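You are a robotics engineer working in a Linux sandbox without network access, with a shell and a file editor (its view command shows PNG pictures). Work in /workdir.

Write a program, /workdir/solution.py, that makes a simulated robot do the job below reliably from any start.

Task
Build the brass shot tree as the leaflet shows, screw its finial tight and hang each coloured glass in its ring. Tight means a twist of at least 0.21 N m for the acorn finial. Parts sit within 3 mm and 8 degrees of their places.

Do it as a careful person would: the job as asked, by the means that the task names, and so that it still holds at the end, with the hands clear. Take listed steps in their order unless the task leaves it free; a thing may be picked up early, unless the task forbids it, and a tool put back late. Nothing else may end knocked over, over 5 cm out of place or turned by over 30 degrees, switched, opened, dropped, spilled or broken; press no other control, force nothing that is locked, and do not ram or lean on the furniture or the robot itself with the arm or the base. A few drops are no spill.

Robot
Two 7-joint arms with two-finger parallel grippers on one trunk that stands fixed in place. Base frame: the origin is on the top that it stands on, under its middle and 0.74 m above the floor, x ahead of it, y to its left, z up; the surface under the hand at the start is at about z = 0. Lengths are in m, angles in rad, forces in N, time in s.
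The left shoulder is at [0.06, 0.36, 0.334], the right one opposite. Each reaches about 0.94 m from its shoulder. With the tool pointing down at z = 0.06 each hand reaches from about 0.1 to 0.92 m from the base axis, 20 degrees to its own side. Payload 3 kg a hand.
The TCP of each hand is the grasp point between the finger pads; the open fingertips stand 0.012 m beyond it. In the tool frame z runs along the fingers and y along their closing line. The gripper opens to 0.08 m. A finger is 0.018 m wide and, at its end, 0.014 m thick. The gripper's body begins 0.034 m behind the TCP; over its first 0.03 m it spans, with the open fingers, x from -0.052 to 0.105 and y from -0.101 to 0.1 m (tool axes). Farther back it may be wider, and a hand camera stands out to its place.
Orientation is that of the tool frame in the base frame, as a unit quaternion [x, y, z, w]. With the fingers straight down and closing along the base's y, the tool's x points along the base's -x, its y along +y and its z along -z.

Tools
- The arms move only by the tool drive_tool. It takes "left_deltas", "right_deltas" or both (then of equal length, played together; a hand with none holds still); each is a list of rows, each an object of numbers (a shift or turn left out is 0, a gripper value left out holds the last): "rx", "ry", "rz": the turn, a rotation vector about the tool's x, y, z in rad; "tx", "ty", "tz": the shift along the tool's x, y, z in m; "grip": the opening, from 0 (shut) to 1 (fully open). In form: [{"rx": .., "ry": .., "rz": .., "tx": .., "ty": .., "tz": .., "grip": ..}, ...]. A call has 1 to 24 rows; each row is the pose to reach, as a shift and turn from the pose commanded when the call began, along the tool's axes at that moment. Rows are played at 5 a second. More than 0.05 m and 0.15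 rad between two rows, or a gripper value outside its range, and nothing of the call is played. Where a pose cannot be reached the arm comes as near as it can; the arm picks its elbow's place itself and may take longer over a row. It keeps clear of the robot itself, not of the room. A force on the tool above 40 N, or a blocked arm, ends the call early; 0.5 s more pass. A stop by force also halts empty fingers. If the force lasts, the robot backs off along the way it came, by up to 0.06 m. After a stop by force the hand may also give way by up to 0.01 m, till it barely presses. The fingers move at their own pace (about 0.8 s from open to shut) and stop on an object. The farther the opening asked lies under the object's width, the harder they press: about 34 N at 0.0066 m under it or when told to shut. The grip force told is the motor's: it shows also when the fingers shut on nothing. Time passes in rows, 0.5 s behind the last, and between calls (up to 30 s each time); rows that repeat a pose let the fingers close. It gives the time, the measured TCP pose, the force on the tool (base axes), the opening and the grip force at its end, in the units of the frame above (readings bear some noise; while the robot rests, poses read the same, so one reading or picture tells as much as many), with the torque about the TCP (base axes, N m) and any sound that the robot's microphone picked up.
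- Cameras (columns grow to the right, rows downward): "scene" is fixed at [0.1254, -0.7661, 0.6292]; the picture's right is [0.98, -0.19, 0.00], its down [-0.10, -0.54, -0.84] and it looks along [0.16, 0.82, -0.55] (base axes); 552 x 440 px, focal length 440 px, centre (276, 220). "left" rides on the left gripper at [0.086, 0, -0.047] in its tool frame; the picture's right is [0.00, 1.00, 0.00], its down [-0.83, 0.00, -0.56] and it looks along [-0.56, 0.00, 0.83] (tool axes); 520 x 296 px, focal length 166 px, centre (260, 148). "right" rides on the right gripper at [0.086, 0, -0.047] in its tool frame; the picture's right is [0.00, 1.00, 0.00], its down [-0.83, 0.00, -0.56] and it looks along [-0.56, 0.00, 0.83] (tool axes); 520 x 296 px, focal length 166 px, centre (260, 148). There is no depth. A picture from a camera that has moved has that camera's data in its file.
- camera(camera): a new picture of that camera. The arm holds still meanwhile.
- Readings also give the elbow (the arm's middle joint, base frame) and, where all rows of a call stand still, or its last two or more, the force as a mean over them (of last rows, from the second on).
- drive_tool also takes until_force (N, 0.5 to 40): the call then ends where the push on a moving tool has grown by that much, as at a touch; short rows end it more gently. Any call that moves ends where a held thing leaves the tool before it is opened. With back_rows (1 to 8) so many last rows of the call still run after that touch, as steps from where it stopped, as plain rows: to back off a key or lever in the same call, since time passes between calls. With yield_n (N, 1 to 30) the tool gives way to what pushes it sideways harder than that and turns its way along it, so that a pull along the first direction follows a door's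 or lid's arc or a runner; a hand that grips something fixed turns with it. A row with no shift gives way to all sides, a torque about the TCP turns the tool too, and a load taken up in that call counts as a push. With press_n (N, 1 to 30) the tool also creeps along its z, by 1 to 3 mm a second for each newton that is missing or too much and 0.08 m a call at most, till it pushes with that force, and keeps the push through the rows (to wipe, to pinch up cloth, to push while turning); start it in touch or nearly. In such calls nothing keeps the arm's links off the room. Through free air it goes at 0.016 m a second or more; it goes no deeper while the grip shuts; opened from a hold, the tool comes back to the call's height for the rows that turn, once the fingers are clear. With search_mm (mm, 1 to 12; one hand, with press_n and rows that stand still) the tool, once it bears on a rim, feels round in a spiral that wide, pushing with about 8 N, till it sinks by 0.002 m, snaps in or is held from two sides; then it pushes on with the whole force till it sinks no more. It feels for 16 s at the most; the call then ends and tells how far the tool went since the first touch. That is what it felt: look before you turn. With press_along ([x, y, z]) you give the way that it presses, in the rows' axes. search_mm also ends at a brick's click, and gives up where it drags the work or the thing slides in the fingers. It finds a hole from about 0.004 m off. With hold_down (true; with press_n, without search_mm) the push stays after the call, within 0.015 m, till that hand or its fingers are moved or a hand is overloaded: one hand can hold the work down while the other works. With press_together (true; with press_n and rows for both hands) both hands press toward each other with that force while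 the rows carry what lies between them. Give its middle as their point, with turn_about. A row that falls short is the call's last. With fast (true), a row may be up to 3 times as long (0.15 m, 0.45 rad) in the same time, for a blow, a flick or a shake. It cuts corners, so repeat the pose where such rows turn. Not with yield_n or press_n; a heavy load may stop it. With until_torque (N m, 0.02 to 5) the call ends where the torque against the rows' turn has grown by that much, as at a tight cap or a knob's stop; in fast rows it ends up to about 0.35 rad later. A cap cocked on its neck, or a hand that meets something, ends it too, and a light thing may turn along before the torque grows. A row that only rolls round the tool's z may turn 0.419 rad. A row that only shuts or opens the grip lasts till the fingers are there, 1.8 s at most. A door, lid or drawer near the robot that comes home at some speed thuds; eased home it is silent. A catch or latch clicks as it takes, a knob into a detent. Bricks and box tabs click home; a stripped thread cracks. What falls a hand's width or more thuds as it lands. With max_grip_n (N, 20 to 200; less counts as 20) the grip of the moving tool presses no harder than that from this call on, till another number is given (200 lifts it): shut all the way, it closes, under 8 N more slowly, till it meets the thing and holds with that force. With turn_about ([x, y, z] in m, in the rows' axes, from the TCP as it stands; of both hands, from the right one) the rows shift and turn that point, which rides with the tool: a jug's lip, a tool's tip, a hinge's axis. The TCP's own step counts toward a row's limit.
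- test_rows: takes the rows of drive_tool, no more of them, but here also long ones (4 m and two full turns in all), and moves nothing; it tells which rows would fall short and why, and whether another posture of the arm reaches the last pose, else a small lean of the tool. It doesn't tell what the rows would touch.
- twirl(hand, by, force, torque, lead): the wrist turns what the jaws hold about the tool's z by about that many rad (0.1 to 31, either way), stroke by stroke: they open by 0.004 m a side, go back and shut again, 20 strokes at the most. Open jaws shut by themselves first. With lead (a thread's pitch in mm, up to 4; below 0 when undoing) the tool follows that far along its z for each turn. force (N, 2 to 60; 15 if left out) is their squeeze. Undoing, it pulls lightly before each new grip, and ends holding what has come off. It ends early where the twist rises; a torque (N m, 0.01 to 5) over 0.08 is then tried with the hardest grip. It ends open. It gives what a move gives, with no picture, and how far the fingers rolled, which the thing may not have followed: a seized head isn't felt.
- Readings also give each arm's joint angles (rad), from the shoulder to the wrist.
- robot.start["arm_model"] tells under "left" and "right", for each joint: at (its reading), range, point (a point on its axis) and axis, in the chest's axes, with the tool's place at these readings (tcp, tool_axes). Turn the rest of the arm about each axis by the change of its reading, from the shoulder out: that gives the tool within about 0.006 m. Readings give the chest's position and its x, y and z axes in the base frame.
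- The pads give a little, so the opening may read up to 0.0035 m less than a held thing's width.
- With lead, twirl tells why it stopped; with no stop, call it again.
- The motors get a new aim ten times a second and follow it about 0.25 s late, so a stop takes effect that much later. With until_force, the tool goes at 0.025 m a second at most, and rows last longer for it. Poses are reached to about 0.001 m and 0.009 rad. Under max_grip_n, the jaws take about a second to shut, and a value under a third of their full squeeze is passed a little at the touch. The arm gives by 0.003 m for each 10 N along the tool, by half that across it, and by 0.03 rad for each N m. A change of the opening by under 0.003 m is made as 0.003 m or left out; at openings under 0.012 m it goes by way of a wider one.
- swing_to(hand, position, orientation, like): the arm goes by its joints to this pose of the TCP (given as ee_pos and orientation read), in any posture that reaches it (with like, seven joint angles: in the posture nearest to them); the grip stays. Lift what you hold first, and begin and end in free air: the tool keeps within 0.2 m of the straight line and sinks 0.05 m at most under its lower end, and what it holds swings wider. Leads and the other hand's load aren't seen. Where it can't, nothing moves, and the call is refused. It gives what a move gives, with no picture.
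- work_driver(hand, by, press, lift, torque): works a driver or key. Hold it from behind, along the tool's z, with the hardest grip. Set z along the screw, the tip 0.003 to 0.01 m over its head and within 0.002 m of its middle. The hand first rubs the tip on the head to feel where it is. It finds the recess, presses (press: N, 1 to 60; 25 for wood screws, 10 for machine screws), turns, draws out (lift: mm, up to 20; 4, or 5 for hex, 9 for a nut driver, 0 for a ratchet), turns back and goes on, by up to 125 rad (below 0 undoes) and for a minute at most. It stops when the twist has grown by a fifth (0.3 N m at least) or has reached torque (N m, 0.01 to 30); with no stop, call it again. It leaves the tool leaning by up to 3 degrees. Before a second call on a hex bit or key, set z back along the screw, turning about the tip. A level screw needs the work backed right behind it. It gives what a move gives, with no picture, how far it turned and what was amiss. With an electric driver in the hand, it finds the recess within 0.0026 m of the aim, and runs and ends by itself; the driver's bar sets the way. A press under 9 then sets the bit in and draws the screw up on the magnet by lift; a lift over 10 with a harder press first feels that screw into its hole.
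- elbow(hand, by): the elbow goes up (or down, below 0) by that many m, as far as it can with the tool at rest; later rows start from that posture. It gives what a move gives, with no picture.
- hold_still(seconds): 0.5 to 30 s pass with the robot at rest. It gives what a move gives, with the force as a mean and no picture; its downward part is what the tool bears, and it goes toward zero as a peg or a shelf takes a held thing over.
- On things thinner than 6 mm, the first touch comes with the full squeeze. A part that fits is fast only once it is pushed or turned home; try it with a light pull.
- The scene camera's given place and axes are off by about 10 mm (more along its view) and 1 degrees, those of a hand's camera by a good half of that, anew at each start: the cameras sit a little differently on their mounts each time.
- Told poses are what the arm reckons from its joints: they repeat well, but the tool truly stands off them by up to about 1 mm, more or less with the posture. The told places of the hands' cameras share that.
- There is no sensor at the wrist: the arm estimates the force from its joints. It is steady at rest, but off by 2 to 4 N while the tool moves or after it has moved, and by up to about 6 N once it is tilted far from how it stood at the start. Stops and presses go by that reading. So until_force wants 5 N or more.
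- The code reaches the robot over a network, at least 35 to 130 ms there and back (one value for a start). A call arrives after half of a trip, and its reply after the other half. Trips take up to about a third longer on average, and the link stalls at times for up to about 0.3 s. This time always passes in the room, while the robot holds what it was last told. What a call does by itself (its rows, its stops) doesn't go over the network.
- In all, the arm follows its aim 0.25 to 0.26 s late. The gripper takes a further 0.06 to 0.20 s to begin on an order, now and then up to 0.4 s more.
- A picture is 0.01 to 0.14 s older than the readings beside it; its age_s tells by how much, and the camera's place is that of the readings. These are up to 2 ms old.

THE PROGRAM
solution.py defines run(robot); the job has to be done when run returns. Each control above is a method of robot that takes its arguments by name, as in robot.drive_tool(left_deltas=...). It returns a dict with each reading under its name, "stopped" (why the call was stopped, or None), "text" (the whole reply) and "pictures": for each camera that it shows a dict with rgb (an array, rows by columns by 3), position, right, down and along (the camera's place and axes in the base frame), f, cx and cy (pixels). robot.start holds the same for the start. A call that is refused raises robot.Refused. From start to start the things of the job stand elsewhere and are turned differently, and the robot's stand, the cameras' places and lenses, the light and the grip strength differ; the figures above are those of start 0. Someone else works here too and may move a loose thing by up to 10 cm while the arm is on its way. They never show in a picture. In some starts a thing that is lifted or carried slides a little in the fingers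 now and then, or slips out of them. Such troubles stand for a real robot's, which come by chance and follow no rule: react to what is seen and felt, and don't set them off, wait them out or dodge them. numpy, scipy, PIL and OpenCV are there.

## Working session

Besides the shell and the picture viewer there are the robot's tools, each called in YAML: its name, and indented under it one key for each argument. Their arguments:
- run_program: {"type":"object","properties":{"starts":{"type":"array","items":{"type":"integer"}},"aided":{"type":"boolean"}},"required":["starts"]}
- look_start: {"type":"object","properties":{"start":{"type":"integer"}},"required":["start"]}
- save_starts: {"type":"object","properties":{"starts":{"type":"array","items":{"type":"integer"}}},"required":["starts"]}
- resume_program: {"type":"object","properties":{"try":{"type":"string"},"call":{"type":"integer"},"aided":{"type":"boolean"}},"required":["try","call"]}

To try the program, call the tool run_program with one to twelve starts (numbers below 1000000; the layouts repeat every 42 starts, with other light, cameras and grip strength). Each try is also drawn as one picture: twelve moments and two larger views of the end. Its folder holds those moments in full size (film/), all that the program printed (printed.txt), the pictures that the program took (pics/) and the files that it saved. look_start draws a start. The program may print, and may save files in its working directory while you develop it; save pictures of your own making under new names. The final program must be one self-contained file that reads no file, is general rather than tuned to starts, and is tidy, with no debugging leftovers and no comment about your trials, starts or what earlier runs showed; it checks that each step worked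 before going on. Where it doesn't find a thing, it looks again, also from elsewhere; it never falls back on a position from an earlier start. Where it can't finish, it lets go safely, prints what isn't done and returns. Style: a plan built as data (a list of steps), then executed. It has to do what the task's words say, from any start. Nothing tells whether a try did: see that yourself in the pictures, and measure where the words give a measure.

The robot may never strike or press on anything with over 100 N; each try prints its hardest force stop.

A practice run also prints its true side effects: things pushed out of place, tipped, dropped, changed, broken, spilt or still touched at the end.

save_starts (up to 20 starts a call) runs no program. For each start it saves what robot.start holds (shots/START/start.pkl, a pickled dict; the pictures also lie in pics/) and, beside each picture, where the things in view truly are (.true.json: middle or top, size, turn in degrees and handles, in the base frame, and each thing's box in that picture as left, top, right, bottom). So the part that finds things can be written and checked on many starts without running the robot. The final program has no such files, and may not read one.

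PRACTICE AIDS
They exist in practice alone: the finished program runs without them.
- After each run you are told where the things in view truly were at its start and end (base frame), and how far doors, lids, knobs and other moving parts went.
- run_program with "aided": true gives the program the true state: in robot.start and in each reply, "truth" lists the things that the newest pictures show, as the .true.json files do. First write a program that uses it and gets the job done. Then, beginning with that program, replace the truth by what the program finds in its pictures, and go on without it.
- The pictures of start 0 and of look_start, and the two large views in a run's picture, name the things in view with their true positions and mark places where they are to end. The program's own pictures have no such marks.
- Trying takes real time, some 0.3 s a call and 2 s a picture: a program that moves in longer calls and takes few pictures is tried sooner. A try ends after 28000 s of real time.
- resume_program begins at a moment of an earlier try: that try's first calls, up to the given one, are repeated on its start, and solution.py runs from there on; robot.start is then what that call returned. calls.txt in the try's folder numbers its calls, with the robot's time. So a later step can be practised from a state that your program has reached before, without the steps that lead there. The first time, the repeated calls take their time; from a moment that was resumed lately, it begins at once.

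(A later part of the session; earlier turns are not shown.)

```bash
cd /workdir/dev && cat src/i_eyes.py; cat dbg.py; cat vt.py; cat mk.sh ed.py
```

```text
# ------------------------------------------------------------------- the eyes

OUTLOOKS = {  # x, y, and the hand's yaw and tilt in degrees
    'right': [(0.42, -0.44, 0, -25), (0.52, -0.17, 30, -34), (0.38, 0.08, 70, -20), (0.22, -0.1, 130, -15)],
    'left': [(0.42, 0.46, 0, -25), (0.52, 0.2, -30, -34), (0.33, -0.2, -70, -20), (0.22, 0.14, -130, -15)]}
PARTS = (*COLOURS, *COLOURS, 'sleeve', 'sleeve', *REACH, 'finial')
LENS = np.array([0.086, 0., -0.047])
IN_HAND = np.array([0.001, 0.0002, 0.001, 0.005, 0.02, 0.025])
ON_TREE = np.array([0.0015, 0.0015, 0.0015, 0.012, 0.012, 0.05])
AT_STUD = np.array([0.003, 0.003, 0.0007, 0.002, 0.002, 0.])


class Eyes:
    """Keeps what the bench knows in step with what the hands' cameras show."""

    def __init__(self, bench):
        self.bench = bench
        self.dice = np.random.default_rng(0)

    def look(self, hand):
        bench, picture = self.bench, hand.call('camera', camera=hand.name)['pictures'][hand.name]
        return View(hand, picture, np.concatenate([bench.trunk, bench.leaflets, bench.other(hand).balls()]))

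    def look_from(self, ways, hands):
        """A picture from the best of some outlooks, in a list that is empty if none can be reached."""
        way = self.bench.best(ways, self.bench.besides(), [hand for hand in hands if not hand.thing])
        if not way:
            return []
        self.bench.enter(way)
        if way.hand.gap < 0.07:
            way.hand.jaws(0.08)
        if way.goal.p[2] < SAFE_Z - 0.02:
            way.hand.move(way.goal)
        return [self.look(way.hand)]

    def tour(self, stray=0.):
        """Pictures of the whole table; with stray, from somewhere else than usual."""
        views = []
        for hand in self.bench.hands[::-1]:
            for x, y, yaw, tilt in OUTLOOKS[hand.name]:
                dx, dy, spin = stray * self.dice.uniform(-1, 1, 3) * [0.05, 0.1, 30]
                pose = Pose(np.array([min(x + dx, 0.52), y + dy, SAFE_Z - 0.01]), tool_axes(rad(yaw + spin), rad(tilt)))
                views += self.look_from([Way(pose)], [hand])
        return views

    def look_round(self, point, count=3):
        """Pictures down onto a point from several sides."""
        views, first = [], self.dice.uniform(0, 2 * np.pi)
        for side in first + np.arange(count) * 2 * np.pi / count:
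            ways = [Way(Pose(at_height(point + reach * heading(side) - R @ LENS, SAFE_Z - 0.01), R), 100 * (0.13 - reach))
                    for R in (tool_axes(yaw, rad(-20)) for yaw in YAWS[::2]) for reach in (0.13, 0.06)]
            views += views and self.look_from(ways, [views[-1].hand]) or self.look_from(ways, self.bench.hands)
        return views

    def look_at_post(self):
        """Close pictures of the post's top: from straight above, for its hexagon, and as a held part meets it."""
        views, foot = [], self.bench.stand.pose.p
        for hand, side in product(self.bench.hands, (-80, 0, 80)):
            ways = []
            for stray in range(-40, 41, 20):
                R = tool_axes(bearing(foot - hand.chain.shoulder) + rad(side + stray), rad(-8 if side else 0))
                p = at_height(foot, 0.283) - R @ LENS if side else at_height(foot, 0.245)
                ways.append(Way(Pose(p, R), abs(stray) / 20))
            views += self.look_from(ways, [hand])
        return views

    def survey(self, stray):
        """Finds the stand, sets the cameras right on it, and finds the parts and what stands about."""
        bench = self.bench
        bench.things = []
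        views = self.tour(stray)
        for hand in bench.hands:
            hand.table_colour = table_colour([view for view in views if view.hand is hand])
        stand = bench.stand = next(iter(find_stands(views)), None)
        if not stand:
            raise Trouble('the stand was not seen')
        calibrate(stand, views, (10, 8, 6, 3, 2), below=0.02)
        calibrate(stand, views, (4, 3, 2, 1.5))
        stand.placed, bench.things, bench.leaflets = True, [stand], find_leaflets(views)
        if len(bench.leaflets):
            bench.wall = np.median(bench.leaflets[bench.leaflets[:, 2] < 0, 0]) + 0.19
        for view in views:
            view.bodies = np.concatenate([view.bodies, bench.leaflets])
        close = self.look_at_post()
        views += close
        calibrate(stand, views, (6, 4, 3, 2), below=0.06)
        stand.pose = standing(stand.pose.p, hexagon_yaw(stand, close))
        calibrate(stand, views, (5, 4, 3, 2, 2, 1.5, 1.5))
        if support(stand, close, [])[0] < 0.55:
            raise Trouble('the stand was not seen clearly')
        for kind in dict.fromkeys(PARTS):
            found = candidates(kind, views, bench.besides(), fallen=kind == 'finial')
            found = [thing for score, thing in found if score > 0.45]
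            for _ in range(PARTS.count(kind)):
                found = [thing for thing in found if all(apart(thing.middle, t.middle) > 0.018 for t in bench.besides())]
                bench.things.append(found[0] if found else Thing(kind, standing(stand.pose.p), lost=True))
        for thing in bench.things:
            if thing.lost and not self.pick_out(thing, views, FIELD, 0.5):
                self.search(thing)
        bench.clutter, bench.spots = find_clutter(views, bench.things, np.concatenate([bench.trunk, bench.leaflets]))

    def confirm(self, thing, views, spread=ON_TABLE, least=0.4):
        """Whether a thing is about where it is thought to be; if so, its pose is set right."""
        others = self.bench.besides(thing)
        guess = fit(thing, views, others, spread, reaches=(5, 3, 2, 1.5, 1.5))
        if (likeness(guess, views, others) or 0.) < least:
            return False
        thing.pose, thing.lost = guess.pose, False
        return True

    def check_neighbours(self, view, point):
        """Marks as lost the loose things near a point whose places show no trace of them."""
        for thing in self.bench.besides(view.hand.thing):
            if thing.loose and 0.01 < apart(thing.middle, point) < 0.2:
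                others = self.bench.besides(thing)
                if in_sight(thing, view, others) > 0.8:
                    thing.lost = (likeness(fit(thing, [view], others), [view], others) or 1.) < 0.2

    def pick_out(self, thing, views, corners, least):
        """Looks for a lost thing, standing or fallen, in a stretch of table."""
        corners = np.clip(corners, *FIELD)
        others = self.bench.besides(thing)
        found = [entry for fallen in (False, True)[:1 + (thing.shape in LYING_TILT)]
                 for entry in candidates(thing.kind, views, others, corners, fallen, most=5)]
        score, best = max(found, key=lambda entry: entry[0], default=(0., None))
        if score > least:
            thing.pose, thing.lost = best.pose, False
        return not thing.lost

    def search(self, thing):
        """Looks for a lost thing round where it was, then all over the table."""
        if thing is self.bench.stand:
            return self.find_tree()
        last = thing.middle
        views = self.look_round(last)
        if thing.placed and self.confirm(thing, views, ON_TREE):
            return
        thing.placed = False
        if self.pick_out(thing, views, [last[:2] - 0.2, last[:2] + 0.2], 0.55):
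            return
        for least in (0.52, 0.42):
            views += self.tour(1.)
            if self.pick_out(thing, views, FIELD, least):
                return
        raise Trouble(f'the {thing.kind} was not found')

    def find_tree(self):
        """Finds the stand anew, with all that is on it."""
        bench, stand = self.bench, self.bench.stand
        parts = [thing for thing in bench.besides(stand) if thing.placed]
        views = self.look_round(stand.pose.p, 4)
        guesses = [stand] + find_stands(views, [stand.pose.p[:2] - 0.2, stand.pose.p[:2] + 0.2])
        guesses = [fit(guess, views, [], reaches=(6, 4, 3, 2, 1.5)) for guess in guesses]
        found = max(guesses, key=lambda guess: support(guess, views, [])[0])
        if support(found, views, [])[0] < 0.35:
            raise Trouble('the stand was not found')
        shift = Pose(found.pose.p - stand.pose.p)
        for arm in [thing for thing in parts if thing.kind == 'long arm']:
            guess = best_of(replace(arm, pose=shift @ arm.pose), views, rad(np.arange(-90, 90, 1.)), 0., 1.)
            shift = guess.pose @ arm.pose.inverse()
        for thing in [stand] + parts:
            thing.pose = shift @ thing.pose
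        stand.lost = False
        if not parts:
            corner = hexagon_yaw(stand, self.look_at_post())
            stand.pose = standing(stand.pose.p, stand.yaw + wrap(corner - stand.yaw, rad(60)))

    def check_grip(self, view):
        """Measures how the held thing sits in the fingers; tells whether the picture showed that."""
        hand, thing, tool = view.hand, view.hand.thing, view.tool
        others = self.bench.besides(thing)
        starts = [replace(thing, pose=tool @ hand.first_grip)]
        starts += [best_slide(thing, view, rad(np.arange(-most, most + 1, step))) for most, step in ((8, 4), (90, 6))]
        fits = [fit(start, [view], others, IN_HAND, tool, (4, 3, 2, 1.5, 1.5), 0.0005) for start in starts]
        scores = [support(guess, [view], others)[0] - doubt for guess, doubt in zip(fits, (0., 0.04, 0.12))]
        if max(scores) > 0.3:
            thing.pose = fits[np.argmax(scores)].pose
            hand.grip = tool.inverse() @ thing.pose
        return max(scores) > 0.3

    def sight(self, step, view):
        """A step's place as one picture shows it, so that the errors of arm and camera drop out."""
        bench = self.bench
        base = next(thing for thing in bench.things if thing.kind == step.on)
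        others = bench.besides(base)
        if support(base, [view], others)[1] < 25:
            return step.place([base])
        if base is bench.stand:
            guess = fit(base, [view], others, AT_STUD, Pose(at_height(base.pose.p, STUD_TOP)), (4, 3, 2, 1.5, 1.5))
        else:
            guess = fit(best_of(base, [view], rad(np.arange(-6, 6.1, 0.5)), 0., 1.), [view], others, ON_TREE)
        if support(guess, [view], others)[0] < 0.35:
            bench.stand.lost = True
            raise Trouble(f'the {base.kind} is not where it was')
        if base is not bench.stand:
            base.pose = guess.pose
            return step.place([guess])
        return standing(guess.pose.carry(HEX_TOP * UP), base.yaw + rad(step.degrees), step.z)


# ---- development logging
import pickle, time, traceback, copy
NAMES={'tree stand':'stand','long tree arm':'long arm','medium tree arm':'medium arm','short tree arm':'short arm','spacer sleeve':'sleeve','acorn finial':'finial',
 'green shooter glass':'green glass','orange shooter glass':'orange glass','blue shooter glass':'blue glass'}
LOG=[]; TXT=[]; G={}
def note(*a): TXT.append(' '.join(map(str,a)))
_print=print
def print(*a): _print(f'[{G["spy"].n}]',*a); note('!!',*a)
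def mm(v): return '('+' '.join('%.1f'%(x*1e3) for x in v)+')'
class Spy:
    def __init__(s,robot): s.r=robot; s.Refused=robot.Refused; s.start=robot.start; s.n=0; s.truth=None
    def __getattr__(s,name):
        def f(**k):
            s.n+=1
            try: rep=getattr(s.r,name)(**k)
            except s.Refused as e: note(f'    [{s.n}] {name} REFUSED',str(e)[:300]); raise
            if name=='camera': s.truth=rep.get('truth'); s.pic=rep['pictures'][k['camera']]; return rep
            h=k.get('hand') or ('left' if 'left_deltas' in k else 'right')
            ex=[l for l in rep['text'].split('\n') if not l.startswith(('left_','right_','chest','clock','left joints','right joints'))]
            note(f'    [{s.n}] {name[:5]} {h[0]} {rep[h+"_ee_pos"]} F{rep[h+"_contact_force"]} g{rep[h+"_finger_gap"]} t{rep["clock"]}',k.get('until_force',''),*[e[:330] for e in ex])
            if name=='twirl': note('        T',rep[h+'_torque'],rep[h+'_finger_force'])
            return rep
        return f
def true_err(thing):
    T=[t for t in G['spy'].truth or [] if NAMES.get(t['name'])==thing.kind]
    if not T: return ''
    mid=thing.middle if thing.kind!='stand' else thing.pose.p
    t=min(T,key=lambda t:np.linalg.norm(mid-t['centre'])); e=mid-t['centre']
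    if thing.kind=='stand': e[2]=0
    y=' yaw %.1f'%wrap(np.degrees(thing.yaw)-t['yaw'],60 if thing.kind=='stand' else 180) if thing.kind in REACH or thing.kind=='stand' else ''
    return f'ERR {mm(e)}{y} tilt {np.degrees(np.arccos(thing.pose.R[2,2].clip(-1,1))):.0f}/{t["tilt"]}'
def hook(cls,name):
    def deco(f):
        old=getattr(cls,name); setattr(cls,name,lambda s,*a,**k:f(old,s,*a,**k))
    return deco
@hook(Eyes,'look')
def _(old,s,hand):
    v=old(s,hand); b=s.bench; p=dict(G['spy'].pic); p['rgb']=cv2.imencode('.png',np.asarray(p['rgb']))[1]
    fl=lambda P:P and (P.p.copy(),P.R.copy())
    LOG.append(dict(call=G['spy'].n,hand=hand.name,step=G.get('step'),pic=p,truth=G['spy'].truth,readings={k:x for k,x in hand.readings.items() if k not in('pictures','text','truth')},
        mount=fl(hand.mount),colour=hand.table_colour,things=[(t.kind,fl(t.pose),t.placed,t.lost) for t in b.things],held=b.things.index(hand.thing) if hand.thing else None,grip=fl(hand.grip),bodies=v.bodies.astype(np.float32),uses=[]))
    v.index=len(LOG)-1; note(f'    [{G["spy"].n}] pic {v.index} {hand.name}'); return v
def use(views,what,thing):
    if len(views)==1: LOG[views[0].index]['uses'].append((what,G['job'].bench.things.index(thing)))
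@hook(Eyes,'confirm')
def _(old,s,thing,views,*a,**k):
    p=thing.middle; r=old(s,thing,views,*a,**k); use(views,'confirm',thing)
    note('  confirm',thing.kind,r,'like %.2f'%(likeness(thing,views,s.bench.besides(thing)) or -1),'shift',mm(thing.middle-p),true_err(thing)); return r
@hook(Eyes,'check_grip')
def _(old,s,view):
    h=view.hand; g=h.grip; r=old(s,view); use([view],'grip',h.thing); d=h.grip@g.inverse()
    note('  grip',h.thing.kind,r,'sup %.2f/%d'%support(h.thing,[view],s.bench.besides(h.thing)),'slide',mm(d.p),np.degrees(rotvec(d.R)).round(1),true_err(h.thing)); return r
@hook(Eyes,'sight')
def _(old,s,step,view):
    b=s.bench; p=step.place(b.things).p; base=next(t for t in b.things if t.kind==step.on); use([view],'sight',base); r=old(s,step,view)
    note('  sight',step.on,'sup %.2f/%d'%support(base,[view],b.besides(base)),'shift',mm(r.p-p),true_err(base)); return r
@hook(Eyes,'check_neighbours')
def _(old,s,view,point):
    b=s.bench; old(s,view,point); out=[]
    for t in b.things:
        if not t.placed and t is not view.hand.thing and 0.01<apart(t.middle,point)<0.2:
            o=b.besides(t); out.append('%s %.2f:%.2f%s'%(t.kind[:3],in_sight(t,view,o),likeness(fit(t,[view],o),[view],o) or -1,' LOST'*int(t.lost)))
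    note('  neighbours',*out)
@hook(Eyes,'pick_out')
def _(old,s,thing,views,corners,least):
    p=thing.middle; r=old(s,thing,views,corners,least); print('pick_out',thing.kind,r,'like %.2f'%(likeness(thing,views,s.bench.besides(thing)) or -1),'from',mm(p),'to',mm(thing.middle),'upright' if thing.upright else 'lying',true_err(thing)); return r
@hook(Eyes,'survey')
def _(old,s,stray):
    old(s,stray); b=s.bench; G['world']=(b.leaflets,b.clutter,b.spots,b.wall)
    G['spy'].truth=list({(t['name'],tuple(t['centre'])):t for l in LOG for t in l['truth'] or []}.values())
    for t in b.things: note('  found',t.kind,mm(t.middle),true_err(t))
    note('  wall',b.wall,'clutter',len(b.clutter),'spots',len(b.spots),*[mm(h.mount.p) for h in b.hands])
@hook(Job,'grasp')
def _(old,s,thing,w):
    R=w.goal.R; note('  GRASP',thing.kind,w.hand.name,mm(w.goal.p),'yaw %.0f tilt %.0f cost %.1f out %d'%(np.degrees(bearing(R[:,1]))-90,np.degrees(np.arctan2(-R[2,0],-R[2,2])),w.cost,len(w.out))); return old(s,thing,w)
@hook(Job,'set_aside')
def _(old,s,thing,*a): print('aside',thing.kind); return old(s,thing,*a)
@hook(Job,'carry_out')
def _(old,s,step):
    G['job']=s; G['step']=str(step); note('STEP',step,'call',G['spy'].n,'cpu %.0f'%time.process_time()); return old(s,step)
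_run=run
def run(robot):
    G['spy']=Spy(robot)
    try: _run(G['spy'])
    except Exception: _print(traceback.format_exc())
    finally:
        pickle.dump(dict(log=LOG,world=G.get('world')),open('log.pkl','wb')); open('log.txt','w').write('\n'.join(TXT)+'\n')
# offline vision test bed for log.pkl of dbg.py
import pickle,glob,time,sys,copy
exec(''.join(open(f).read() for f in sorted(glob.glob('/workdir/dev/src/*.py'))))
_d=open('/workdir/dev/dbg.py').read(); exec(_d[_d.index('NAMES='):_d.index('def note')]); exec(_d[_d.index('def mm'):_d.index('class Spy')]); exec(_d[_d.index('def true_err'):_d.index('def hook')])
sys.path.insert(0,"/workdir/dev"); from util import save,grid
np.set_printoptions(precision=3,suppress=True,linewidth=170)
class O: pass
G['spy']=O()
def load(run): return pickle.load(open(sorted(glob.glob(f'/workdir/runs/{run}*'))[0]+'/log.pkl','rb'))
def view_of(l,hands=None):
    """the view with the things as they were thought to be"""
    h=hands[l['hand']] if hands else Hand(None,l['hand'],dict(l['readings'])); h.readings=l['readings']
    if not hands: h.mount=Pose(*l['mount']); h.table_colour=l['colour']
    v=View(h,dict(l['pic'],rgb=cv2.imdecode(l['pic']['rgb'],1)),l['bodies']); v.things=[Thing(k,Pose(*p),a,b) for k,p,a,b in l['things']]; v.truth=l['truth']; v.l=l
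    h.thing=None if l['held'] is None else v.things[l['held']]; h.grip=l['grip'] and Pose(*l['grip']); G['spy'].truth=l['truth']
    return v
def bench_of(v):
    b=Bench.__new__(Bench); b.things=v.things; b.stand=v.things[0]; return b
def survey_views(L,n=14):
    hands={h:Hand(None,h,dict(L[0]['readings'])) for h in HANDS}; V=[view_of(l,hands) for l in L[:n]]
    for h in hands.values(): h.table_colour=table_colour([v for v in V[:8] if v.hand is h])
    return V
def overlay(v,things,scale=3,box=None,reach=2,all_things=None):
    im=cv2.resize(v.rgb.astype(np.uint8),None,fx=scale,fy=scale,interpolation=cv2.INTER_CUBIC)
    for t in things:
        pts,px,n=v.edges(t,[o for o in (all_things or things) if o is not t and not (o.kind==t.kind and np.linalg.norm(o.middle-t.middle)<0.015)]); d,c=v.nearest_edges(px,n,reach)
        for q,cc in zip(px,c): cv2.circle(im,tuple(np.rint((q+0.5)*scale-0.5).astype(int)),max(1,scale//5),(0,255,255) if cc>0.4 else (255,0,0),-1 if scale>3 else 0)
    if box is not None:
        u,w=np.rint(v.project(np.array(box[0]))).clip(-100,600).astype(int); r=box[1]
        im=np.pad(im,((400*scale,)*2,(400*scale,)*2,(0,0)))[(400+w-r)*scale:(400+w+r)*scale,(400+u-r)*scale:(400+u+r)*scale]
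    return np.ascontiguousarray(im[::-1,::-1])
def dims(pairs,reach=1.5):
    """pairs: (view, thing, others) -> radial/axial residual per edge group, mm"""
    G={}
    for v,t,o in pairs:
        P,g,d,w=evidence(v,t,o,reach); L=t.pose.local(P); g=g@t.pose.R
        c=np.zeros_like(L)
        if t.kind in REACH:
            R_=REACH[t.kind]; ring=np.abs(L[:,0])>R_-RING_OUT-0.001; c[ring,0]=np.sign(L[ring,0])*R_; bar=~ring&(np.abs(L[:,0])>0.0155); c[bar,0]=L[bar,0]
        r=(L-c)*[1,1,0]; n=np.linalg.norm(r,axis=1)
        for k in range(len(L)):
            key=(round(float(n[k])*1e3,1),round(float(L[k,2])*1e3,1))
            if t.kind=='stand' and 5.4<key[0]<6.4: key=(6.0,198.0 if key[1]>197.9 else 130.)
            G.setdefault(key,[]).append((g[k]@r[k]/n[k]*1e-3,g[k,2]*1e-3,d[k],w[k]))
    for key in sorted(G,key=lambda k:k[::-1]):
        a=np.array(G[key]); x=best_step(a[:,:2]*0.7,a[:,2],a[:,3],np.zeros(2),reach)*0.7
        if len(a)>7: print(key,len(a),"h%.1f"%(a[:,3]>0).mean(),"%.2f %.2f"%tuple(x),end=" | ")
#!/bin/bash
cd /workdir/dev; cat src/*.py "$@" > ../solution.py; python -m py_compile ../solution.py && wc -l ../solution.py
def sub(f,a,b):
    import glob
    f=glob.glob(f'/workdir/dev/src/{f}*.py')[0] if len(f)<3 else f
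    s=open(f).read(); assert s.count(a)==1,(f,a,s.count(a)); open(f,'w').write(s.replace(a,b))
def cut(f,a,b,new):
    import glob
    f=glob.glob(f'/workdir/dev/src/{f}*.py')[0] if len(f)<3 else f
    s=open(f).read(); i=s.index(a); j=s.index(b,i) if b else len(s); open(f,'w').write(s[:i]+new+s[j:])
```

```bash
cd /workdir/runs/034_start10* && grep -n -E "STEP|!!|GRASP|found" log.txt | cut -c1-190 | head -120
```

```text
1:STEP find the parts call 0 cpu 1
50:  found stand (353.4 -14.7 108.0) ERR (-0.6 0.3 0.0) yaw 3.7 tilt 0/0
51:  found green glass (209.7 -96.4 29.0) ERR (-0.3 -0.4 0.0) tilt 0/0
52:  found green glass (102.9 -84.9 29.0) ERR (-0.1 -0.9 0.0) tilt 0/0
53:  found orange glass (411.7 -326.7 29.0) ERR (-0.3 0.3 -0.0) tilt 0/0
54:  found orange glass (13.5 -177.5 29.0) ERR (-0.5 -0.5 0.0) tilt 0/0
55:  found blue glass (336.7 -228.2 29.0) ERR (-0.3 -0.2 0.0) tilt 0/0
56:  found blue glass (210.0 -241.1 29.0) ERR (0.0 -0.1 -0.0) tilt 0/0
57:  found sleeve (335.9 -331.8 23.0) ERR (-0.1 0.2 0.0) tilt 0/0
58:  found sleeve (307.2 -161.9 23.0) ERR (0.2 0.1 -0.0) tilt 0/0
59:  found long arm (274.4 129.6 8.9) ERR (-0.6 -0.4 -0.1) yaw 0.2 tilt 0/0
60:  found medium arm (304.7 199.3 8.9) ERR (-0.3 -0.7 -0.1) yaw 0.3 tilt 0/0
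61:  found short arm (237.7 323.0 8.9) ERR (-1.3 -0.0 -0.1) yaw 0.1 tilt 0/0
62:  found finial (279.1 -336.4 12.7) ERR (0.1 0.6 0.7) tilt 102/101
64:STEP lay_out the parts call 48 cpu 21
66:STEP thread the long arm call 49 cpu 34
67:!! aside finial
68:!! aside blue glass
69:  GRASP blue glass left (336.7 -228.2 49.0) yaw -75 tilt -12 cost 1.4 out 0
98:!! aside blue glass
99:  GRASP blue glass left (210.0 -241.1 49.0) yaw -150 tilt 12 cost 3.4 out 0
128:!! aside sleeve
129:  GRASP sleeve left (335.9 -331.8 43.0) yaw -105 tilt 0 cost 7.5 out 0
158:!! aside sleeve
159:  GRASP sleeve right (307.2 -161.9 43.0) yaw 30 tilt -24 cost 2.0 out 0
189:  GRASP finial left (276.0 -332.7 17.1) yaw -95 tilt 24 cost 24.3 out 2
224:  GRASP long arm right (274.4 129.6 15.0) yaw 30 tilt 0 cost 1.2 out 0
264:STEP thread the sleeve call 195 cpu 62
266:  GRASP sleeve right (358.9 259.6 43.0) yaw 60 tilt 0 cost 1.1 out 0
300:STEP thread the medium arm call 221 cpu 66
302:  GRASP medium arm right (304.7 199.3 20.1) yaw 61 tilt -12 cost 3.8 out 0
332:STEP thread the sleeve call 243 cpu 69
334:  GRASP sleeve left (419.2 280.4 43.0) yaw -60 tilt 0 cost 1.2 out 0
369:STEP thread the short arm call 270 cpu 72
371:!! aside blue glass
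372:  GRASP blue glass left (399.4 340.6 49.0) yaw -15 tilt -12 cost 1.0 out 0
399:  GRASP short arm left (237.7 323.0 21.2) yaw 36 tilt -48 cost 26.8 out 2
435:STEP set_on the finial call 316 cpu 85
437:!! aside finial
438:  GRASP finial left (313.4 -275.4 16.1) yaw 25 tilt -12 cost 12.3 out 0
467:!! aside blue glass
468:  GRASP blue glass right (400.4 239.6 49.0) yaw -255 tilt 0 cost 1.0 out 0
497:  GRASP finial left (390.3 361.3 16.1) yaw -26 tilt -12 cost 5.4 out 0
541:!! pick_out finial True like 0.68 from (439.9 322.3 12.7) to (439.7 315.2 12.7) lying ERR (-2.3 -0.8 0.7) tilt 102/101
542:!! set_on the finial: the finial sat badly in the fingers
543:  GRASP finial left (428.7 312.9 16.1) yaw 12 tilt -12 cost 3.4 out 0
570:!! set_on the finial: the finial sat badly in the fingers
571:  GRASP finial left (387.7 361.9 16.6) yaw 12 tilt -18 cost 1.2 out 0
602:!! set_on the finial: it stopped at a height of 0.2177
613:!! set_on the finial: it stopped at a height of 0.2141
629:!! set_on the finial: it stopped at a height of 0.2186
645:!! set_on the finial: it stopped at a height of 0.2178
657:!! set_on the finial: it stopped at a height of 0.2189
668:!! set_on the finial: it stopped at a height of 0.2142
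684:!! set_on the finial: it stopped at a height of 0.2188
686:!! set_on the finial: the finial does not go on
700:!! set_on the finial: the finial sat badly in the fingers
701:  GRASP finial left (347.5 382.8 17.1) yaw 14 tilt -24 cost 1.5 out 0
734:!! set_on the finial: the finial sat badly in the fingers
735:  GRASP finial left (386.5 362.2 16.6) yaw 15 tilt -18 cost 1.2 out 0
767:!! set_on the finial: the finial sat badly in the fingers
768:  GRASP finial left (305.5 -264.4 16.6) yaw -11 tilt -18 cost 3.9 out 0
801:!! set_on the finial: the finial sat badly in the fingers
802:!! Stopped: could not set_on the finial. Not done: set_on the finial, tighten the finial, hang the green glass, hang the green glass, hang the orange glass, hang the orange glass, hang t
```

```bash
cd /workdir/runs/034_start10* && sed -n 497,700p log.txt | cut -c1-200
```

```text
  GRASP finial left (390.3 361.3 16.1) yaw -26 tilt -12 cost 5.4 out 0
    [362] swing r [0.5179, -0.1869, 0.4088] F[-2.6, -0.3, -2.2] g0.066 t623.1 
    [363] swing r [0.261, -0.7396, 0.404] F[-1.3, 1.8, -0.2] g0.066 t626.0 
    [364] swing l [0.3898, 0.3609, 0.3499] F[2.1, 2.1, -1.4] g0.0624 t628.0 
    [365] drive l [0.3899, 0.3611, 0.3499] F[1.9, 2.1, -2.0] g0.0465 t629.0 
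    [366] drive l [0.3899, 0.3606, 0.0853] F[1.3, 1.4, -2.9] g0.0465 t631.1 
    [367] pic 73 left
  confirm finial True like 0.86 shift (1.3 0.7 0.0) ERR (-1.2 0.1 0.7) tilt 102/103
  neighbours blu 0.97:0.68 blu 0.48:0.16
    [368] drive l [0.3915, 0.3623, 0.0168] F[0.7, 1.5, -0.4] g0.0465 t634.8 6.0
    [369] pic 74 left
  confirm finial True like 0.67 shift (0.5 0.1 0.0) ERR (-0.7 0.1 0.7) tilt 102/103
    [370] drive l [0.3923, 0.3621, 0.0156] F[0.5, 1.5, -1.1] g0.0465 t635.7 
    [371] drive l [0.3922, 0.361, 0.0166] F[0.2, 2.1, -1.2] g0.0465 t636.5 
    [372] drive l [0.3922, 0.361, 0.0166] F[0.2, 2.3, -1.4] g0.0267 t638.1 
    [373] drive l [0.3915, 0.3611, 0.0358] F[1.6, 2.6, -2.7] g0.0267 t639.1 
    [374] drive l [0.3893, 0.3607, 0.0853] F[1.5, 1.5, -2.6] g0.0267 t640.1 
    [375] drive l [0.3912, 0.3609, 0.3501] F[0.7, 3.9, -2.3] g0.0267 t642.4 
    [376] swing l [0.4139, 0.1676, 0.385] F[1.6, 1.0, -2.0] g0.0267 t644.9 
    [377] swing l [0.4008, 0.0733, 0.375] F[0.9, 1.4, -3.5] g0.0267 t646.8 
    [378] swing l [0.353, -0.0161, 0.3496] F[0.4, 2.3, -3.8] g0.0267 t648.5 
    [379] pic 75 left
  sight short arm sup 0.00/0 shift (0.0 0.0 0.0) ERR (-1.3 -0.4 0.3) yaw 0.3 tilt 0/0
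  grip finial True sup 0.65/63 slide (-6.8 0.2 3.4) [-0.1  3.3  1. ] ERR (-1.4 2.4 2.6) tilt 3/1
    [380] swing l [0.4137, 0.0875, 0.3628] F[1.5, 1.4, -3.6] g0.0267 t651.4 
    [381] swing l [0.4377, 0.2063, 0.3631] F[0.2, 1.1, -2.7] g0.0267 t653.7 
    [382] swing l [0.4231, 0.3201, 0.3499] F[1.4, 0.9, -2.7] g0.0267 t655.9 
    [383] pic 76 left
  grip finial True sup 0.73/62 slide (3.0 0.1 -1.0) [-0.  -2.9 -0.9] ERR (-0.6 0.4 -1.1) tilt 99/100
  neighbours blu 0.74:0.90 blu 0.87:0.60
    [384] drive l [0.4252, 0.3193, 0.0437] F[0.9, 2.0, -1.8] g0.0267 t658.8 
    [385] drive l [0.4265, 0.3204, 0.0199] F[-0.1, 0.1, -1.5] g0.0267 t662.0 6.0
    [386] drive l [0.4266, 0.3204, 0.0199] F[0.9, 0.6, -0.8] g0.0455 t663.0 
    [387] drive l [0.4252, 0.3201, 0.0898] F[1.8, 0.6, -1.3] g0.0455 t664.1 
    [388] pic 77 left
  confirm finial False like 0.12 shift (0.0 0.0 0.0) ERR (-2.1 6.3 0.7) tilt 102/101
    [389] drive l [0.4245, 0.3203, 0.3501] F[1.1, 1.0, -1.7] g0.0455 t666.4 
    [390] swing l [0.3984, 0.2036, 0.3499] F[1.4, 0.1, -0.5] g0.0455 t668.1 
    [391] drive l [0.3984, 0.2038, 0.3498] F[1.4, 0.1, -0.4] g0.0799 t669.3 
    [392] pic 78 left
    [393] swing l [0.5305, 0.2253, 0.3498] F[1.4, 1.1, 0.3] g0.0799 t672.2 
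    [394] pic 79 left
    [395] swing l [0.4692, 0.4178, 0.3493] F[1.4, 0.7, -1.5] g0.0799 t674.7 
    [396] pic 80 left
!! pick_out finial True like 0.68 from (439.9 322.3 12.7) to (439.7 315.2 12.7) lying ERR (-2.3 -0.8 0.7) tilt 102/101
!! set_on the finial: the finial sat badly in the fingers
  GRASP finial left (428.7 312.9 16.1) yaw 12 tilt -12 cost 3.4 out 0
    [397] swing l [0.4287, 0.313, 0.3501] F[1.2, 0.7, -0.7] g0.0799 t677.7 
    [398] drive l [0.4286, 0.3129, 0.3494] F[1.7, 0.6, 0.2] g0.0455 t678.9 
    [399] drive l [0.4292, 0.3136, 0.0862] F[0.4, 1.5, 0.2] g0.0455 t681.0 
    [400] pic 81 left
  confirm finial True like 0.84 shift (0.2 0.4 0.0) ERR (-2.2 -0.3 0.7) tilt 102/101
  neighbours blu 0.49:0.44 blu 0.20:0.23
    [401] drive l [0.4291, 0.3133, 0.016] F[0.9, 2.2, -0.8] g0.0455 t684.8 6.0
    [402] pic 82 left
  confirm finial True like 0.69 shift (-0.4 0.0 -0.0) ERR (-2.5 -0.3 0.7) tilt 102/101
    [403] drive l [0.4291, 0.3135, 0.0162] F[0.1, 2.6, -1.8] g0.0455 t685.8 
    [404] drive l [0.4278, 0.3132, 0.0163] F[0.4, 1.7, -0.6] g0.0455 t686.5 
    [405] drive l [0.4278, 0.3132, 0.0163] F[0.3, 1.8, -0.7] g0.0267 t687.7 
    [406] drive l [0.4279, 0.3128, 0.0362] F[2.5, 2.1, -2.8] g0.0267 t688.7 
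    [407] drive l [0.429, 0.314, 0.0858] F[1.5, 1.0, -2.9] g0.0267 t689.9 
    [408] drive l [0.4285, 0.3132, 0.3505] F[1.6, 1.0, -1.2] g0.0267 t692.0 
    [409] swing l [0.3879, 0.3622, 0.3496] F[1.9, 0.9, -2.4] g0.0267 t693.5 
    [410] pic 83 left
  grip finial True sup 0.76/60 slide (-2.6 0.3 1.9) [-0.   3.1  0.1] ERR (-0.7 0.5 -1.0) tilt 105/104
  neighbours blu 0.79:0.86 blu 0.90:0.77
    [411] drive l [0.3857, 0.3605, 0.0435] F[0.7, 2.4, -1.6] g0.0267 t696.3 
    [412] drive l [0.3861, 0.361, 0.0186] F[0.7, 2.0, -1.8] g0.0267 t699.5 6.0
    [413] drive l [0.3861, 0.361, 0.0186] F[1.7, 0.2, -0.4] g0.0455 t700.7 
    [414] drive l [0.3848, 0.3607, 0.0885] F[0.2, 2.5, 0.6] g0.0455 t701.8 
    [415] pic 84 left
  confirm finial True like 0.87 shift (-0.9 -0.1 0.0) ERR (-1.3 0.3 0.7) tilt 102/103
    [416] drive l [0.3855, 0.361, 0.3503] F[1.2, 1.2, -1.4] g0.0455 t704.1 
!! set_on the finial: the finial sat badly in the fingers
  GRASP finial left (387.7 361.9 16.6) yaw 12 tilt -18 cost 1.2 out 0
    [417] swing l [0.3873, 0.362, 0.3496] F[1.9, 0.7, 0.2] g0.0455 t706.0 
    [418] drive l [0.3873, 0.362, 0.3497] F[2.4, 0.6, -0.1] g0.0455 t706.7 
    [419] drive l [0.3876, 0.3609, 0.0865] F[1.6, 2.8, 0.0] g0.0455 t709.0 
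    [420] pic 85 left
  confirm finial True like 0.87 shift (-0.0 0.1 0.0) ERR (-1.3 0.4 0.7) tilt 102/103
  neighbours blu 0.93:0.73 blu 0.00:-1.00
    [421] drive l [0.3876, 0.362, 0.0168] F[1.0, 3.6, -0.7] g0.0455 t712.7 6.0
    [422] pic 86 left
  confirm finial True like 0.74 shift (0.1 -0.1 0.0) ERR (-1.2 0.3 0.7) tilt 102/103
    [423] drive l [0.3885, 0.3619, 0.0171] F[1.4, 2.0, -1.6] g0.0455 t713.6 
    [424] drive l [0.3871, 0.3612, 0.0158] F[2.1, 2.5, 0.0] g0.0455 t714.4 
    [425] drive l [0.3873, 0.3613, 0.0159] F[2.0, 2.5, 0.0] g0.0267 t716.1 
    [426] drive l [0.3874, 0.3612, 0.0361] F[1.3, 1.7, -2.2] g0.0267 t717.0 
    [427] drive l [0.3877, 0.3615, 0.0873] F[2.0, 1.3, -3.5] g0.0267 t718.0 
    [428] drive l [0.3877, 0.3614, 0.3494] F[1.0, 1.5, -2.6] g0.0267 t720.2 
    [429] swing l [0.4221, 0.1667, 0.373] F[1.0, 3.6, -1.6] g0.0267 t723.2 
    [430] swing l [0.3531, -0.0152, 0.3491] F[1.0, 1.4, -3.5] g0.0267 t726.1 
    [431] pic 87 left
  sight short arm sup 0.00/0 shift (0.0 0.0 0.0) ERR (-1.3 -0.4 0.3) yaw 0.3 tilt 0/0
  grip finial True sup 0.63/62 slide (-1.6 0.6 1.4) [-0.  -2.  -0.7] ERR (-0.5 -0.2 -0.0) tilt 2/1
    [432] drive l [0.3545, -0.0158, 0.232] F[1.2, 0.6, -2.8] g0.0267 t727.8 
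    [433] pic 88 left
  sight short arm sup 0.77/349 shift (-0.3 0.8 0.5) ERR (-1.6 0.3 0.8) yaw 0.3 tilt 0/0
  grip finial True sup 0.71/61 slide (-2.7 0.2 1.8) [-0.  -0.2  0.2] ERR (-2.5 1.3 2.2) tilt 0/2
    [434] drive l [0.355, -0.0167, 0.2297] F[0.5, 1.2, -2.6] g0.0267 t728.9 
    [435] drive l [0.3552, -0.0166, 0.2295] F[0.2, 1.0, -1.3] g0.0267 t729.7 
    [436] drive l [0.3562, -0.0169, 0.2237] F[1.9, 2.3, -1.7] g0.0267 t731.0 6.0 stopped in row 3 (left hand): the force on the tool changed by as much as was asked; the commanded pose now lies on the
    [437] drive l [0.3553, -0.016, 0.2222] F[0.6, 3.2, -2.2] g0.0267 t732.1 7.0 stopped in row 1 (left hand): the force on the tool changed by as much as was asked; the commanded pose now lies on the 
    [438] drive l [0.3551, -0.016, 0.2221] F[0.6, 2.7, -0.7] g0.0267 t733.2 6.0 stopped in row 2 (left hand): the force on the tool changed by as much as was asked; the commanded pose now lies on the 
    [439] drive l [0.3549, -0.016, 0.222] F[-0.2, 3.7, -0.7] g0.0267 t734.3 7.0 stopped in row 3 (left hand): the force on the tool changed by as much as was asked; the commanded pose now lies on the 
!! set_on the finial: it stopped at a height of 0.2177
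    [440] drive l [0.3548, -0.017, 0.2295] F[0.4, 1.4, -2.2] g0.0267 t735.0 
    [441] drive l [0.356, -0.0164, 0.2291] F[-0.2, 1.5, -2.3] g0.0267 t735.8 
    [442] pic 89 left
  sight short arm sup 0.78/350 shift (0.1 0.1 -0.0) ERR (-1.5 0.4 0.8) yaw 0.3 tilt 0/0
  grip finial True sup 0.73/56 slide (1.3 0.1 -0.9) [-0.  -0.5  0.4] ERR (-1.5 0.7 2.1) tilt 1/2
    [443] drive l [0.354, -0.0149, 0.2311] F[0.9, 2.1, -4.0] g0.0267 t737.0 
    [444] drive l [0.3539, -0.0151, 0.2299] F[0.6, 2.0, -2.6] g0.0267 t737.7 
    [445] drive l [0.3543, -0.0144, 0.2219] F[0.0, 0.6, -1.5] g0.0267 t738.9 6.0
    [446] drive l [0.3543, -0.0155, 0.219] F[-0.5, 0.2, -7.0] g0.0267 t740.1 6.0 stopped in row 3 (left hand): the force on the tool changed by as much as was asked; the commanded pose now lies on the
    [447] drive l [0.3542, -0.015, 0.2196] F[1.2, 0.0, -2.9] g0.0267 t741.2 7.0 stopped in row 2 (left hand): the force on the tool changed by as much as was asked; the commanded pose now lies on the 
!! set_on the finial: it stopped at a height of 0.2141
    [448] drive l [0.354, -0.0136, 0.2314] F[0.4, 1.4, -2.7] g0.0267 t742.2 
    [449] drive l [0.3534, -0.0147, 0.2298] F[0.9, 1.4, -3.6] g0.0267 t743.0 
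    [450] pic 90 left
  sight short arm sup 0.78/350 shift (0.2 -0.3 -0.2) ERR (-1.3 1.1 0.5) yaw 0.2 tilt 0/0
  grip finial True sup 0.76/52 slide (-0.3 -0.1 0.3) [ 0.  -2.3  0.4] ERR (-1.9 1.4 2.2) tilt 2/0
    [451] drive l [0.3574, -0.0183, 0.2311] F[1.0, 0.8, -3.2] g0.0267 t744.1 
    [452] pic 91 left
  sight short arm sup 0.77/348 shift (-0.1 0.1 0.4) ERR (-1.4 1.2 0.9) yaw 0.2 tilt 0/0
  grip finial True sup 0.77/61 slide (-0.1 -0.0 0.3) [0.  0.6 0. ] ERR (-1.6 1.7 2.4) tilt 1/3
    [453] drive l [0.3551, -0.0178, 0.2295] F[1.6, 1.3, -2.2] g0.0267 t745.3 
    [454] drive l [0.3567, -0.0169, 0.2306] F[1.9, 0.2, -2.8] g0.0267 t746.0 
    [455] drive l [0.3561, -0.0174, 0.2237] F[0.5, 2.3, -0.1] g0.0267 t747.5 6.0 stopped in row 3 (left hand): the force on the tool changed by as much as was asked; the commanded pose now lies on the
    [456] drive l [0.3566, -0.0176, 0.2238] F[0.8, 4.0, -0.4] g0.0267 t748.6 7.0 stopped in row 1 (left hand): the force on the tool changed by as much as was asked; the commanded pose now lies on the
    [457] drive l [0.3566, -0.0175, 0.2238] F[0.9, 3.6, -0.4] g0.0267 t749.7 6.0 stopped in row 3 (left hand): the force on the tool changed by as much as was asked; the commanded pose now lies on the
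    [458] drive l [0.3566, -0.0175, 0.2238] F[0.9, 3.7, -0.3] g0.0267 t750.9 7.0 stopped in row 3 (left hand): the force on the tool changed by as much as was asked; the commanded pose now lies on the
!! set_on the finial: it stopped at a height of 0.2186
    [459] drive l [0.3568, -0.0175, 0.2301] F[-1.2, 1.9, -1.1] g0.0267 t751.6 
    [460] drive l [0.3568, -0.0175, 0.23] F[-1.2, 2.0, -1.0] g0.0267 t752.4 
    [461] pic 92 left
  sight short arm sup 0.76/348 shift (-0.0 -0.3 0.0) ERR (-1.5 0.9 0.9) yaw 0.1 tilt 0/0
  grip finial True sup 0.76/60 slide (0.8 0.1 -0.8) [-0.  -0.1 -0.2] ERR (-1.6 0.5 1.7) tilt 0/2
    [462] drive l [0.353, -0.0176, 0.2312] F[1.7, 1.1, -2.0] g0.0267 t753.6 
    [463] pic 93 left
  sight short arm sup 0.77/349 shift (0.2 0.1 -0.1) ERR (-1.3 1.0 0.7) yaw 0.2 tilt 0/0
  grip finial True sup 0.75/59 slide (-0.4 0.1 0.5) [-0.   0.   0.2] ERR (-1.8 0.7 2.3) tilt 0/2
    [464] drive l [0.3548, -0.0176, 0.2306] F[0.3, 1.7, -1.0] g0.0267 t754.7 
    [465] drive l [0.3534, -0.0169, 0.2297] F[0.7, 1.4, -2.1] g0.0267 t755.5 
    [466] drive l [0.3545, -0.0166, 0.2228] F[0.0, 3.0, -0.8] g0.0267 t757.1 6.0 stopped in row 3 (left hand): the force on the tool changed by as much as was asked; the commanded pose now lies on the
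    [467] drive l [0.3543, -0.0166, 0.2227] F[2.4, 6.0, 2.6] g0.0267 t757.9 7.0
    [468] drive l [0.3538, -0.0171, 0.2233] F[0.0, 5.1, 0.9] g0.0267 t758.9 6.0 stopped in row 2 (left hand): the force on the tool changed by as much as was asked; the commanded pose now lies on the 
    [469] drive l [0.3537, -0.0171, 0.2232] F[0.1, 2.2, -0.5] g0.0267 t760.0 7.0 stopped in row 3 (left hand): the force on the tool changed by as much as was asked; the commanded pose now lies on the
!! set_on the finial: it stopped at a height of 0.2178
    [470] drive l [0.354, -0.0173, 0.2302] F[-0.2, 2.0, -3.6] g0.0267 t760.8 
    [471] drive l [0.3553, -0.0179, 0.2298] F[1.0, 0.5, -1.8] g0.0267 t761.6 
    [472] pic 94 left
  sight short arm sup 0.79/349 shift (-0.3 0.0 0.1) ERR (-1.6 1.0 0.8) yaw 0.3 tilt 0/0
  grip finial True sup 0.78/59 slide (-0.4 0.1 0.3) [-0.   0.1 -0. ] ERR (-1.8 1.7 2.2) tilt 0/2
    [473] drive l [0.3557, -0.0158, 0.2308] F[0.1, 0.6, -3.0] g0.0267 t762.7 
    [474] drive l [0.357, -0.0154, 0.2306] F[-0.9, 2.3, -2.9] g0.0267 t763.5 
    [475] drive l [0.3567, -0.016, 0.224] F[0.0, 0.9, 0.3] g0.0267 t764.9 6.0 stopped in row 3 (left hand): the force on the tool changed by as much as was asked; the commanded pose now lies on the ro
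    [476] drive l [0.3568, -0.016, 0.224] F[0.3, 2.7, 5.4] g0.0267 t765.6 7.0
    [477] drive l [0.3566, -0.0161, 0.224] F[-0.3, 0.7, -0.5] g0.0267 t766.7 6.0 stopped in row 2 (left hand): the force on the tool changed by as much as was asked; the commanded pose now lies on the
    [478] drive l [0.3567, -0.0157, 0.224] F[-0.1, 1.2, -0.4] g0.0267 t767.8 7.0 stopped in row 3 (left hand): the force on the tool changed by as much as was asked; the commanded pose now lies on the
!! set_on the finial: it stopped at a height of 0.2189
    [479] drive l [0.3565, -0.0155, 0.23] F[1.0, 1.2, -3.4] g0.0267 t768.6 
    [480] drive l [0.3565, -0.0155, 0.2297] F[1.0, 1.2, -3.4] g0.0267 t769.4 
    [481] pic 95 left
  sight short arm sup 0.77/348 shift (-0.1 -0.0 -0.2) ERR (-1.7 0.9 0.6) yaw 0.1 tilt 0/0
  grip finial True sup 0.73/61 slide (-0.2 -0.0 0.1) [ 0.   0.1 -0. ] ERR (-2.7 1.3 2.2) tilt 0/2
    [482] drive l [0.3542, -0.0149, 0.2305] F[-0.1, 1.8, -2.1] g0.0267 t770.5 
    [483] drive l [0.3535, -0.0144, 0.2301] F[0.2, 0.6, -2.4] g0.0267 t771.3 
    [484] drive l [0.354, -0.0153, 0.2202] F[0.6, -1.5, -3.0] g0.0267 t772.5 6.0
    [485] drive l [0.3541, -0.0154, 0.2191] F[0.6, 1.7, -0.8] g0.0267 t773.8 6.0 stopped in row 2 (left hand): the force on the tool changed by as much as was asked; the commanded pose now lies on the
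    [486] drive l [0.3541, -0.0154, 0.2191] F[2.2, 0.3, -2.5] g0.0267 t774.8 7.0 stopped in row 2 (left hand): the force on the tool changed by as much as was asked; the commanded pose now lies on the
!! set_on the finial: it stopped at a height of 0.2142
    [487] drive l [0.354, -0.0148, 0.2306] F[0.2, 1.5, -2.7] g0.0267 t775.8 
    [488] drive l [0.3542, -0.0146, 0.229] F[1.2, 1.5, -3.3] g0.0267 t776.5 
    [489] pic 96 left
  sight short arm sup 0.79/348 shift (0.1 0.2 -0.2) ERR (-1.6 0.1 0.4) yaw 0.1 tilt 0/0
  grip finial True sup 0.72/60 slide (-0.1 0.0 0.3) [-0.  -2.4  0. ] ERR (-2.8 1.8 2.7) tilt 2/0
    [490] drive l [0.3572, -0.0186, 0.2311] F[0.5, 1.8, -3.3] g0.0267 t777.7 
    [491] pic 97 left
  sight short arm sup 0.79/346 shift (0.0 0.3 0.3) ERR (-1.6 0.4 0.7) yaw 0.1 tilt 0/0
  grip finial True sup 0.73/68 slide (0.2 -0.2 -0.1) [0.  0.4 0.2] ERR (-2.0 1.6 2.4) tilt 1/3
    [492] drive l [0.3571, -0.0187, 0.2296] F[0.5, 1.5, -3.3] g0.0267 t778.8 
    [493] drive l [0.3564, -0.018, 0.2305] F[-0.5, 0.7, -2.4] g0.0267 t779.6 
    [494] drive l [0.3565, -0.0194, 0.2237] F[-0.5, 0.9, -0.7] g0.0267 t781.0 6.0 stopped in row 3 (left hand): the force on the tool changed by as much as was asked; the commanded pose now lies on th
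    [495] drive l [0.357, -0.0185, 0.2239] F[-1.7, 1.2, -0.8] g0.0267 t782.3 7.0 stopped in row 1 (left hand): the force on the tool changed by as much as was asked; the commanded pose now lies on the
    [496] drive l [0.3571, -0.0185, 0.2239] F[-1.6, 1.5, -0.6] g0.0267 t783.5 6.0 stopped in row 3 (left hand): the force on the tool changed by as much as was asked; the commanded pose now lies on th
    [497] drive l [0.357, -0.0185, 0.2239] F[-0.8, 0.7, 0.1] g0.0267 t784.6 7.0 stopped in row 3 (left hand): the force on the tool changed by as much as was asked; the commanded pose now lies on the 
!! set_on the finial: it stopped at a height of 0.2188
    [498] drive l [0.3571, -0.0186, 0.2296] F[0.1, 2.3, -2.4] g0.0267 t785.4 
!! set_on the finial: the finial does not go on
    [499] drive l [0.3567, -0.0184, 0.3509] F[1.4, 1.7, -2.2] g0.0267 t786.7 
    [500] swing l [0.4137, 0.1827, 0.3819] F[-0.5, 1.3, -3.5] g0.0267 t789.8 
    [501] swing l [0.3455, 0.3805, 0.3497] F[0.9, 0.6, -3.0] g0.0267 t792.6 
    [502] pic 98 left
  grip finial True sup 0.68/60 slide (3.2 -0.6 -2.3) [ 0.   4.2 -0.1] ERR (-1.3 0.3 -1.3) tilt 106/104
  neighbours blu 0.82:0.77
    [503] drive l [0.3492, 0.3822, 0.0418] F[0.2, 1.5, -2.2] g0.0267 t795.5 
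    [504] drive l [0.3479, 0.3823, 0.0167] F[1.8, 0.6, -2.0] g0.0267 t798.7 6.0
    [505] drive l [0.3478, 0.3823, 0.0167] F[1.8, 0.8, -0.9] g0.0455 t799.6 
    [506] drive l [0.3477, 0.3811, 0.0868] F[1.6, 0.7, -1.3] g0.0455 t800.8 
    [507] pic 99 left
  confirm finial True like 0.83 shift (-1.0 0.7 0.0) ERR (-1.5 0.4 0.7) tilt 102/101
    [508] drive l [0.3484, 0.382, 0.3502] F[1.5, 1.7, -1.8] g0.0455 t803.1 
!! set_on the finial: the finial sat badly in the fingers
```

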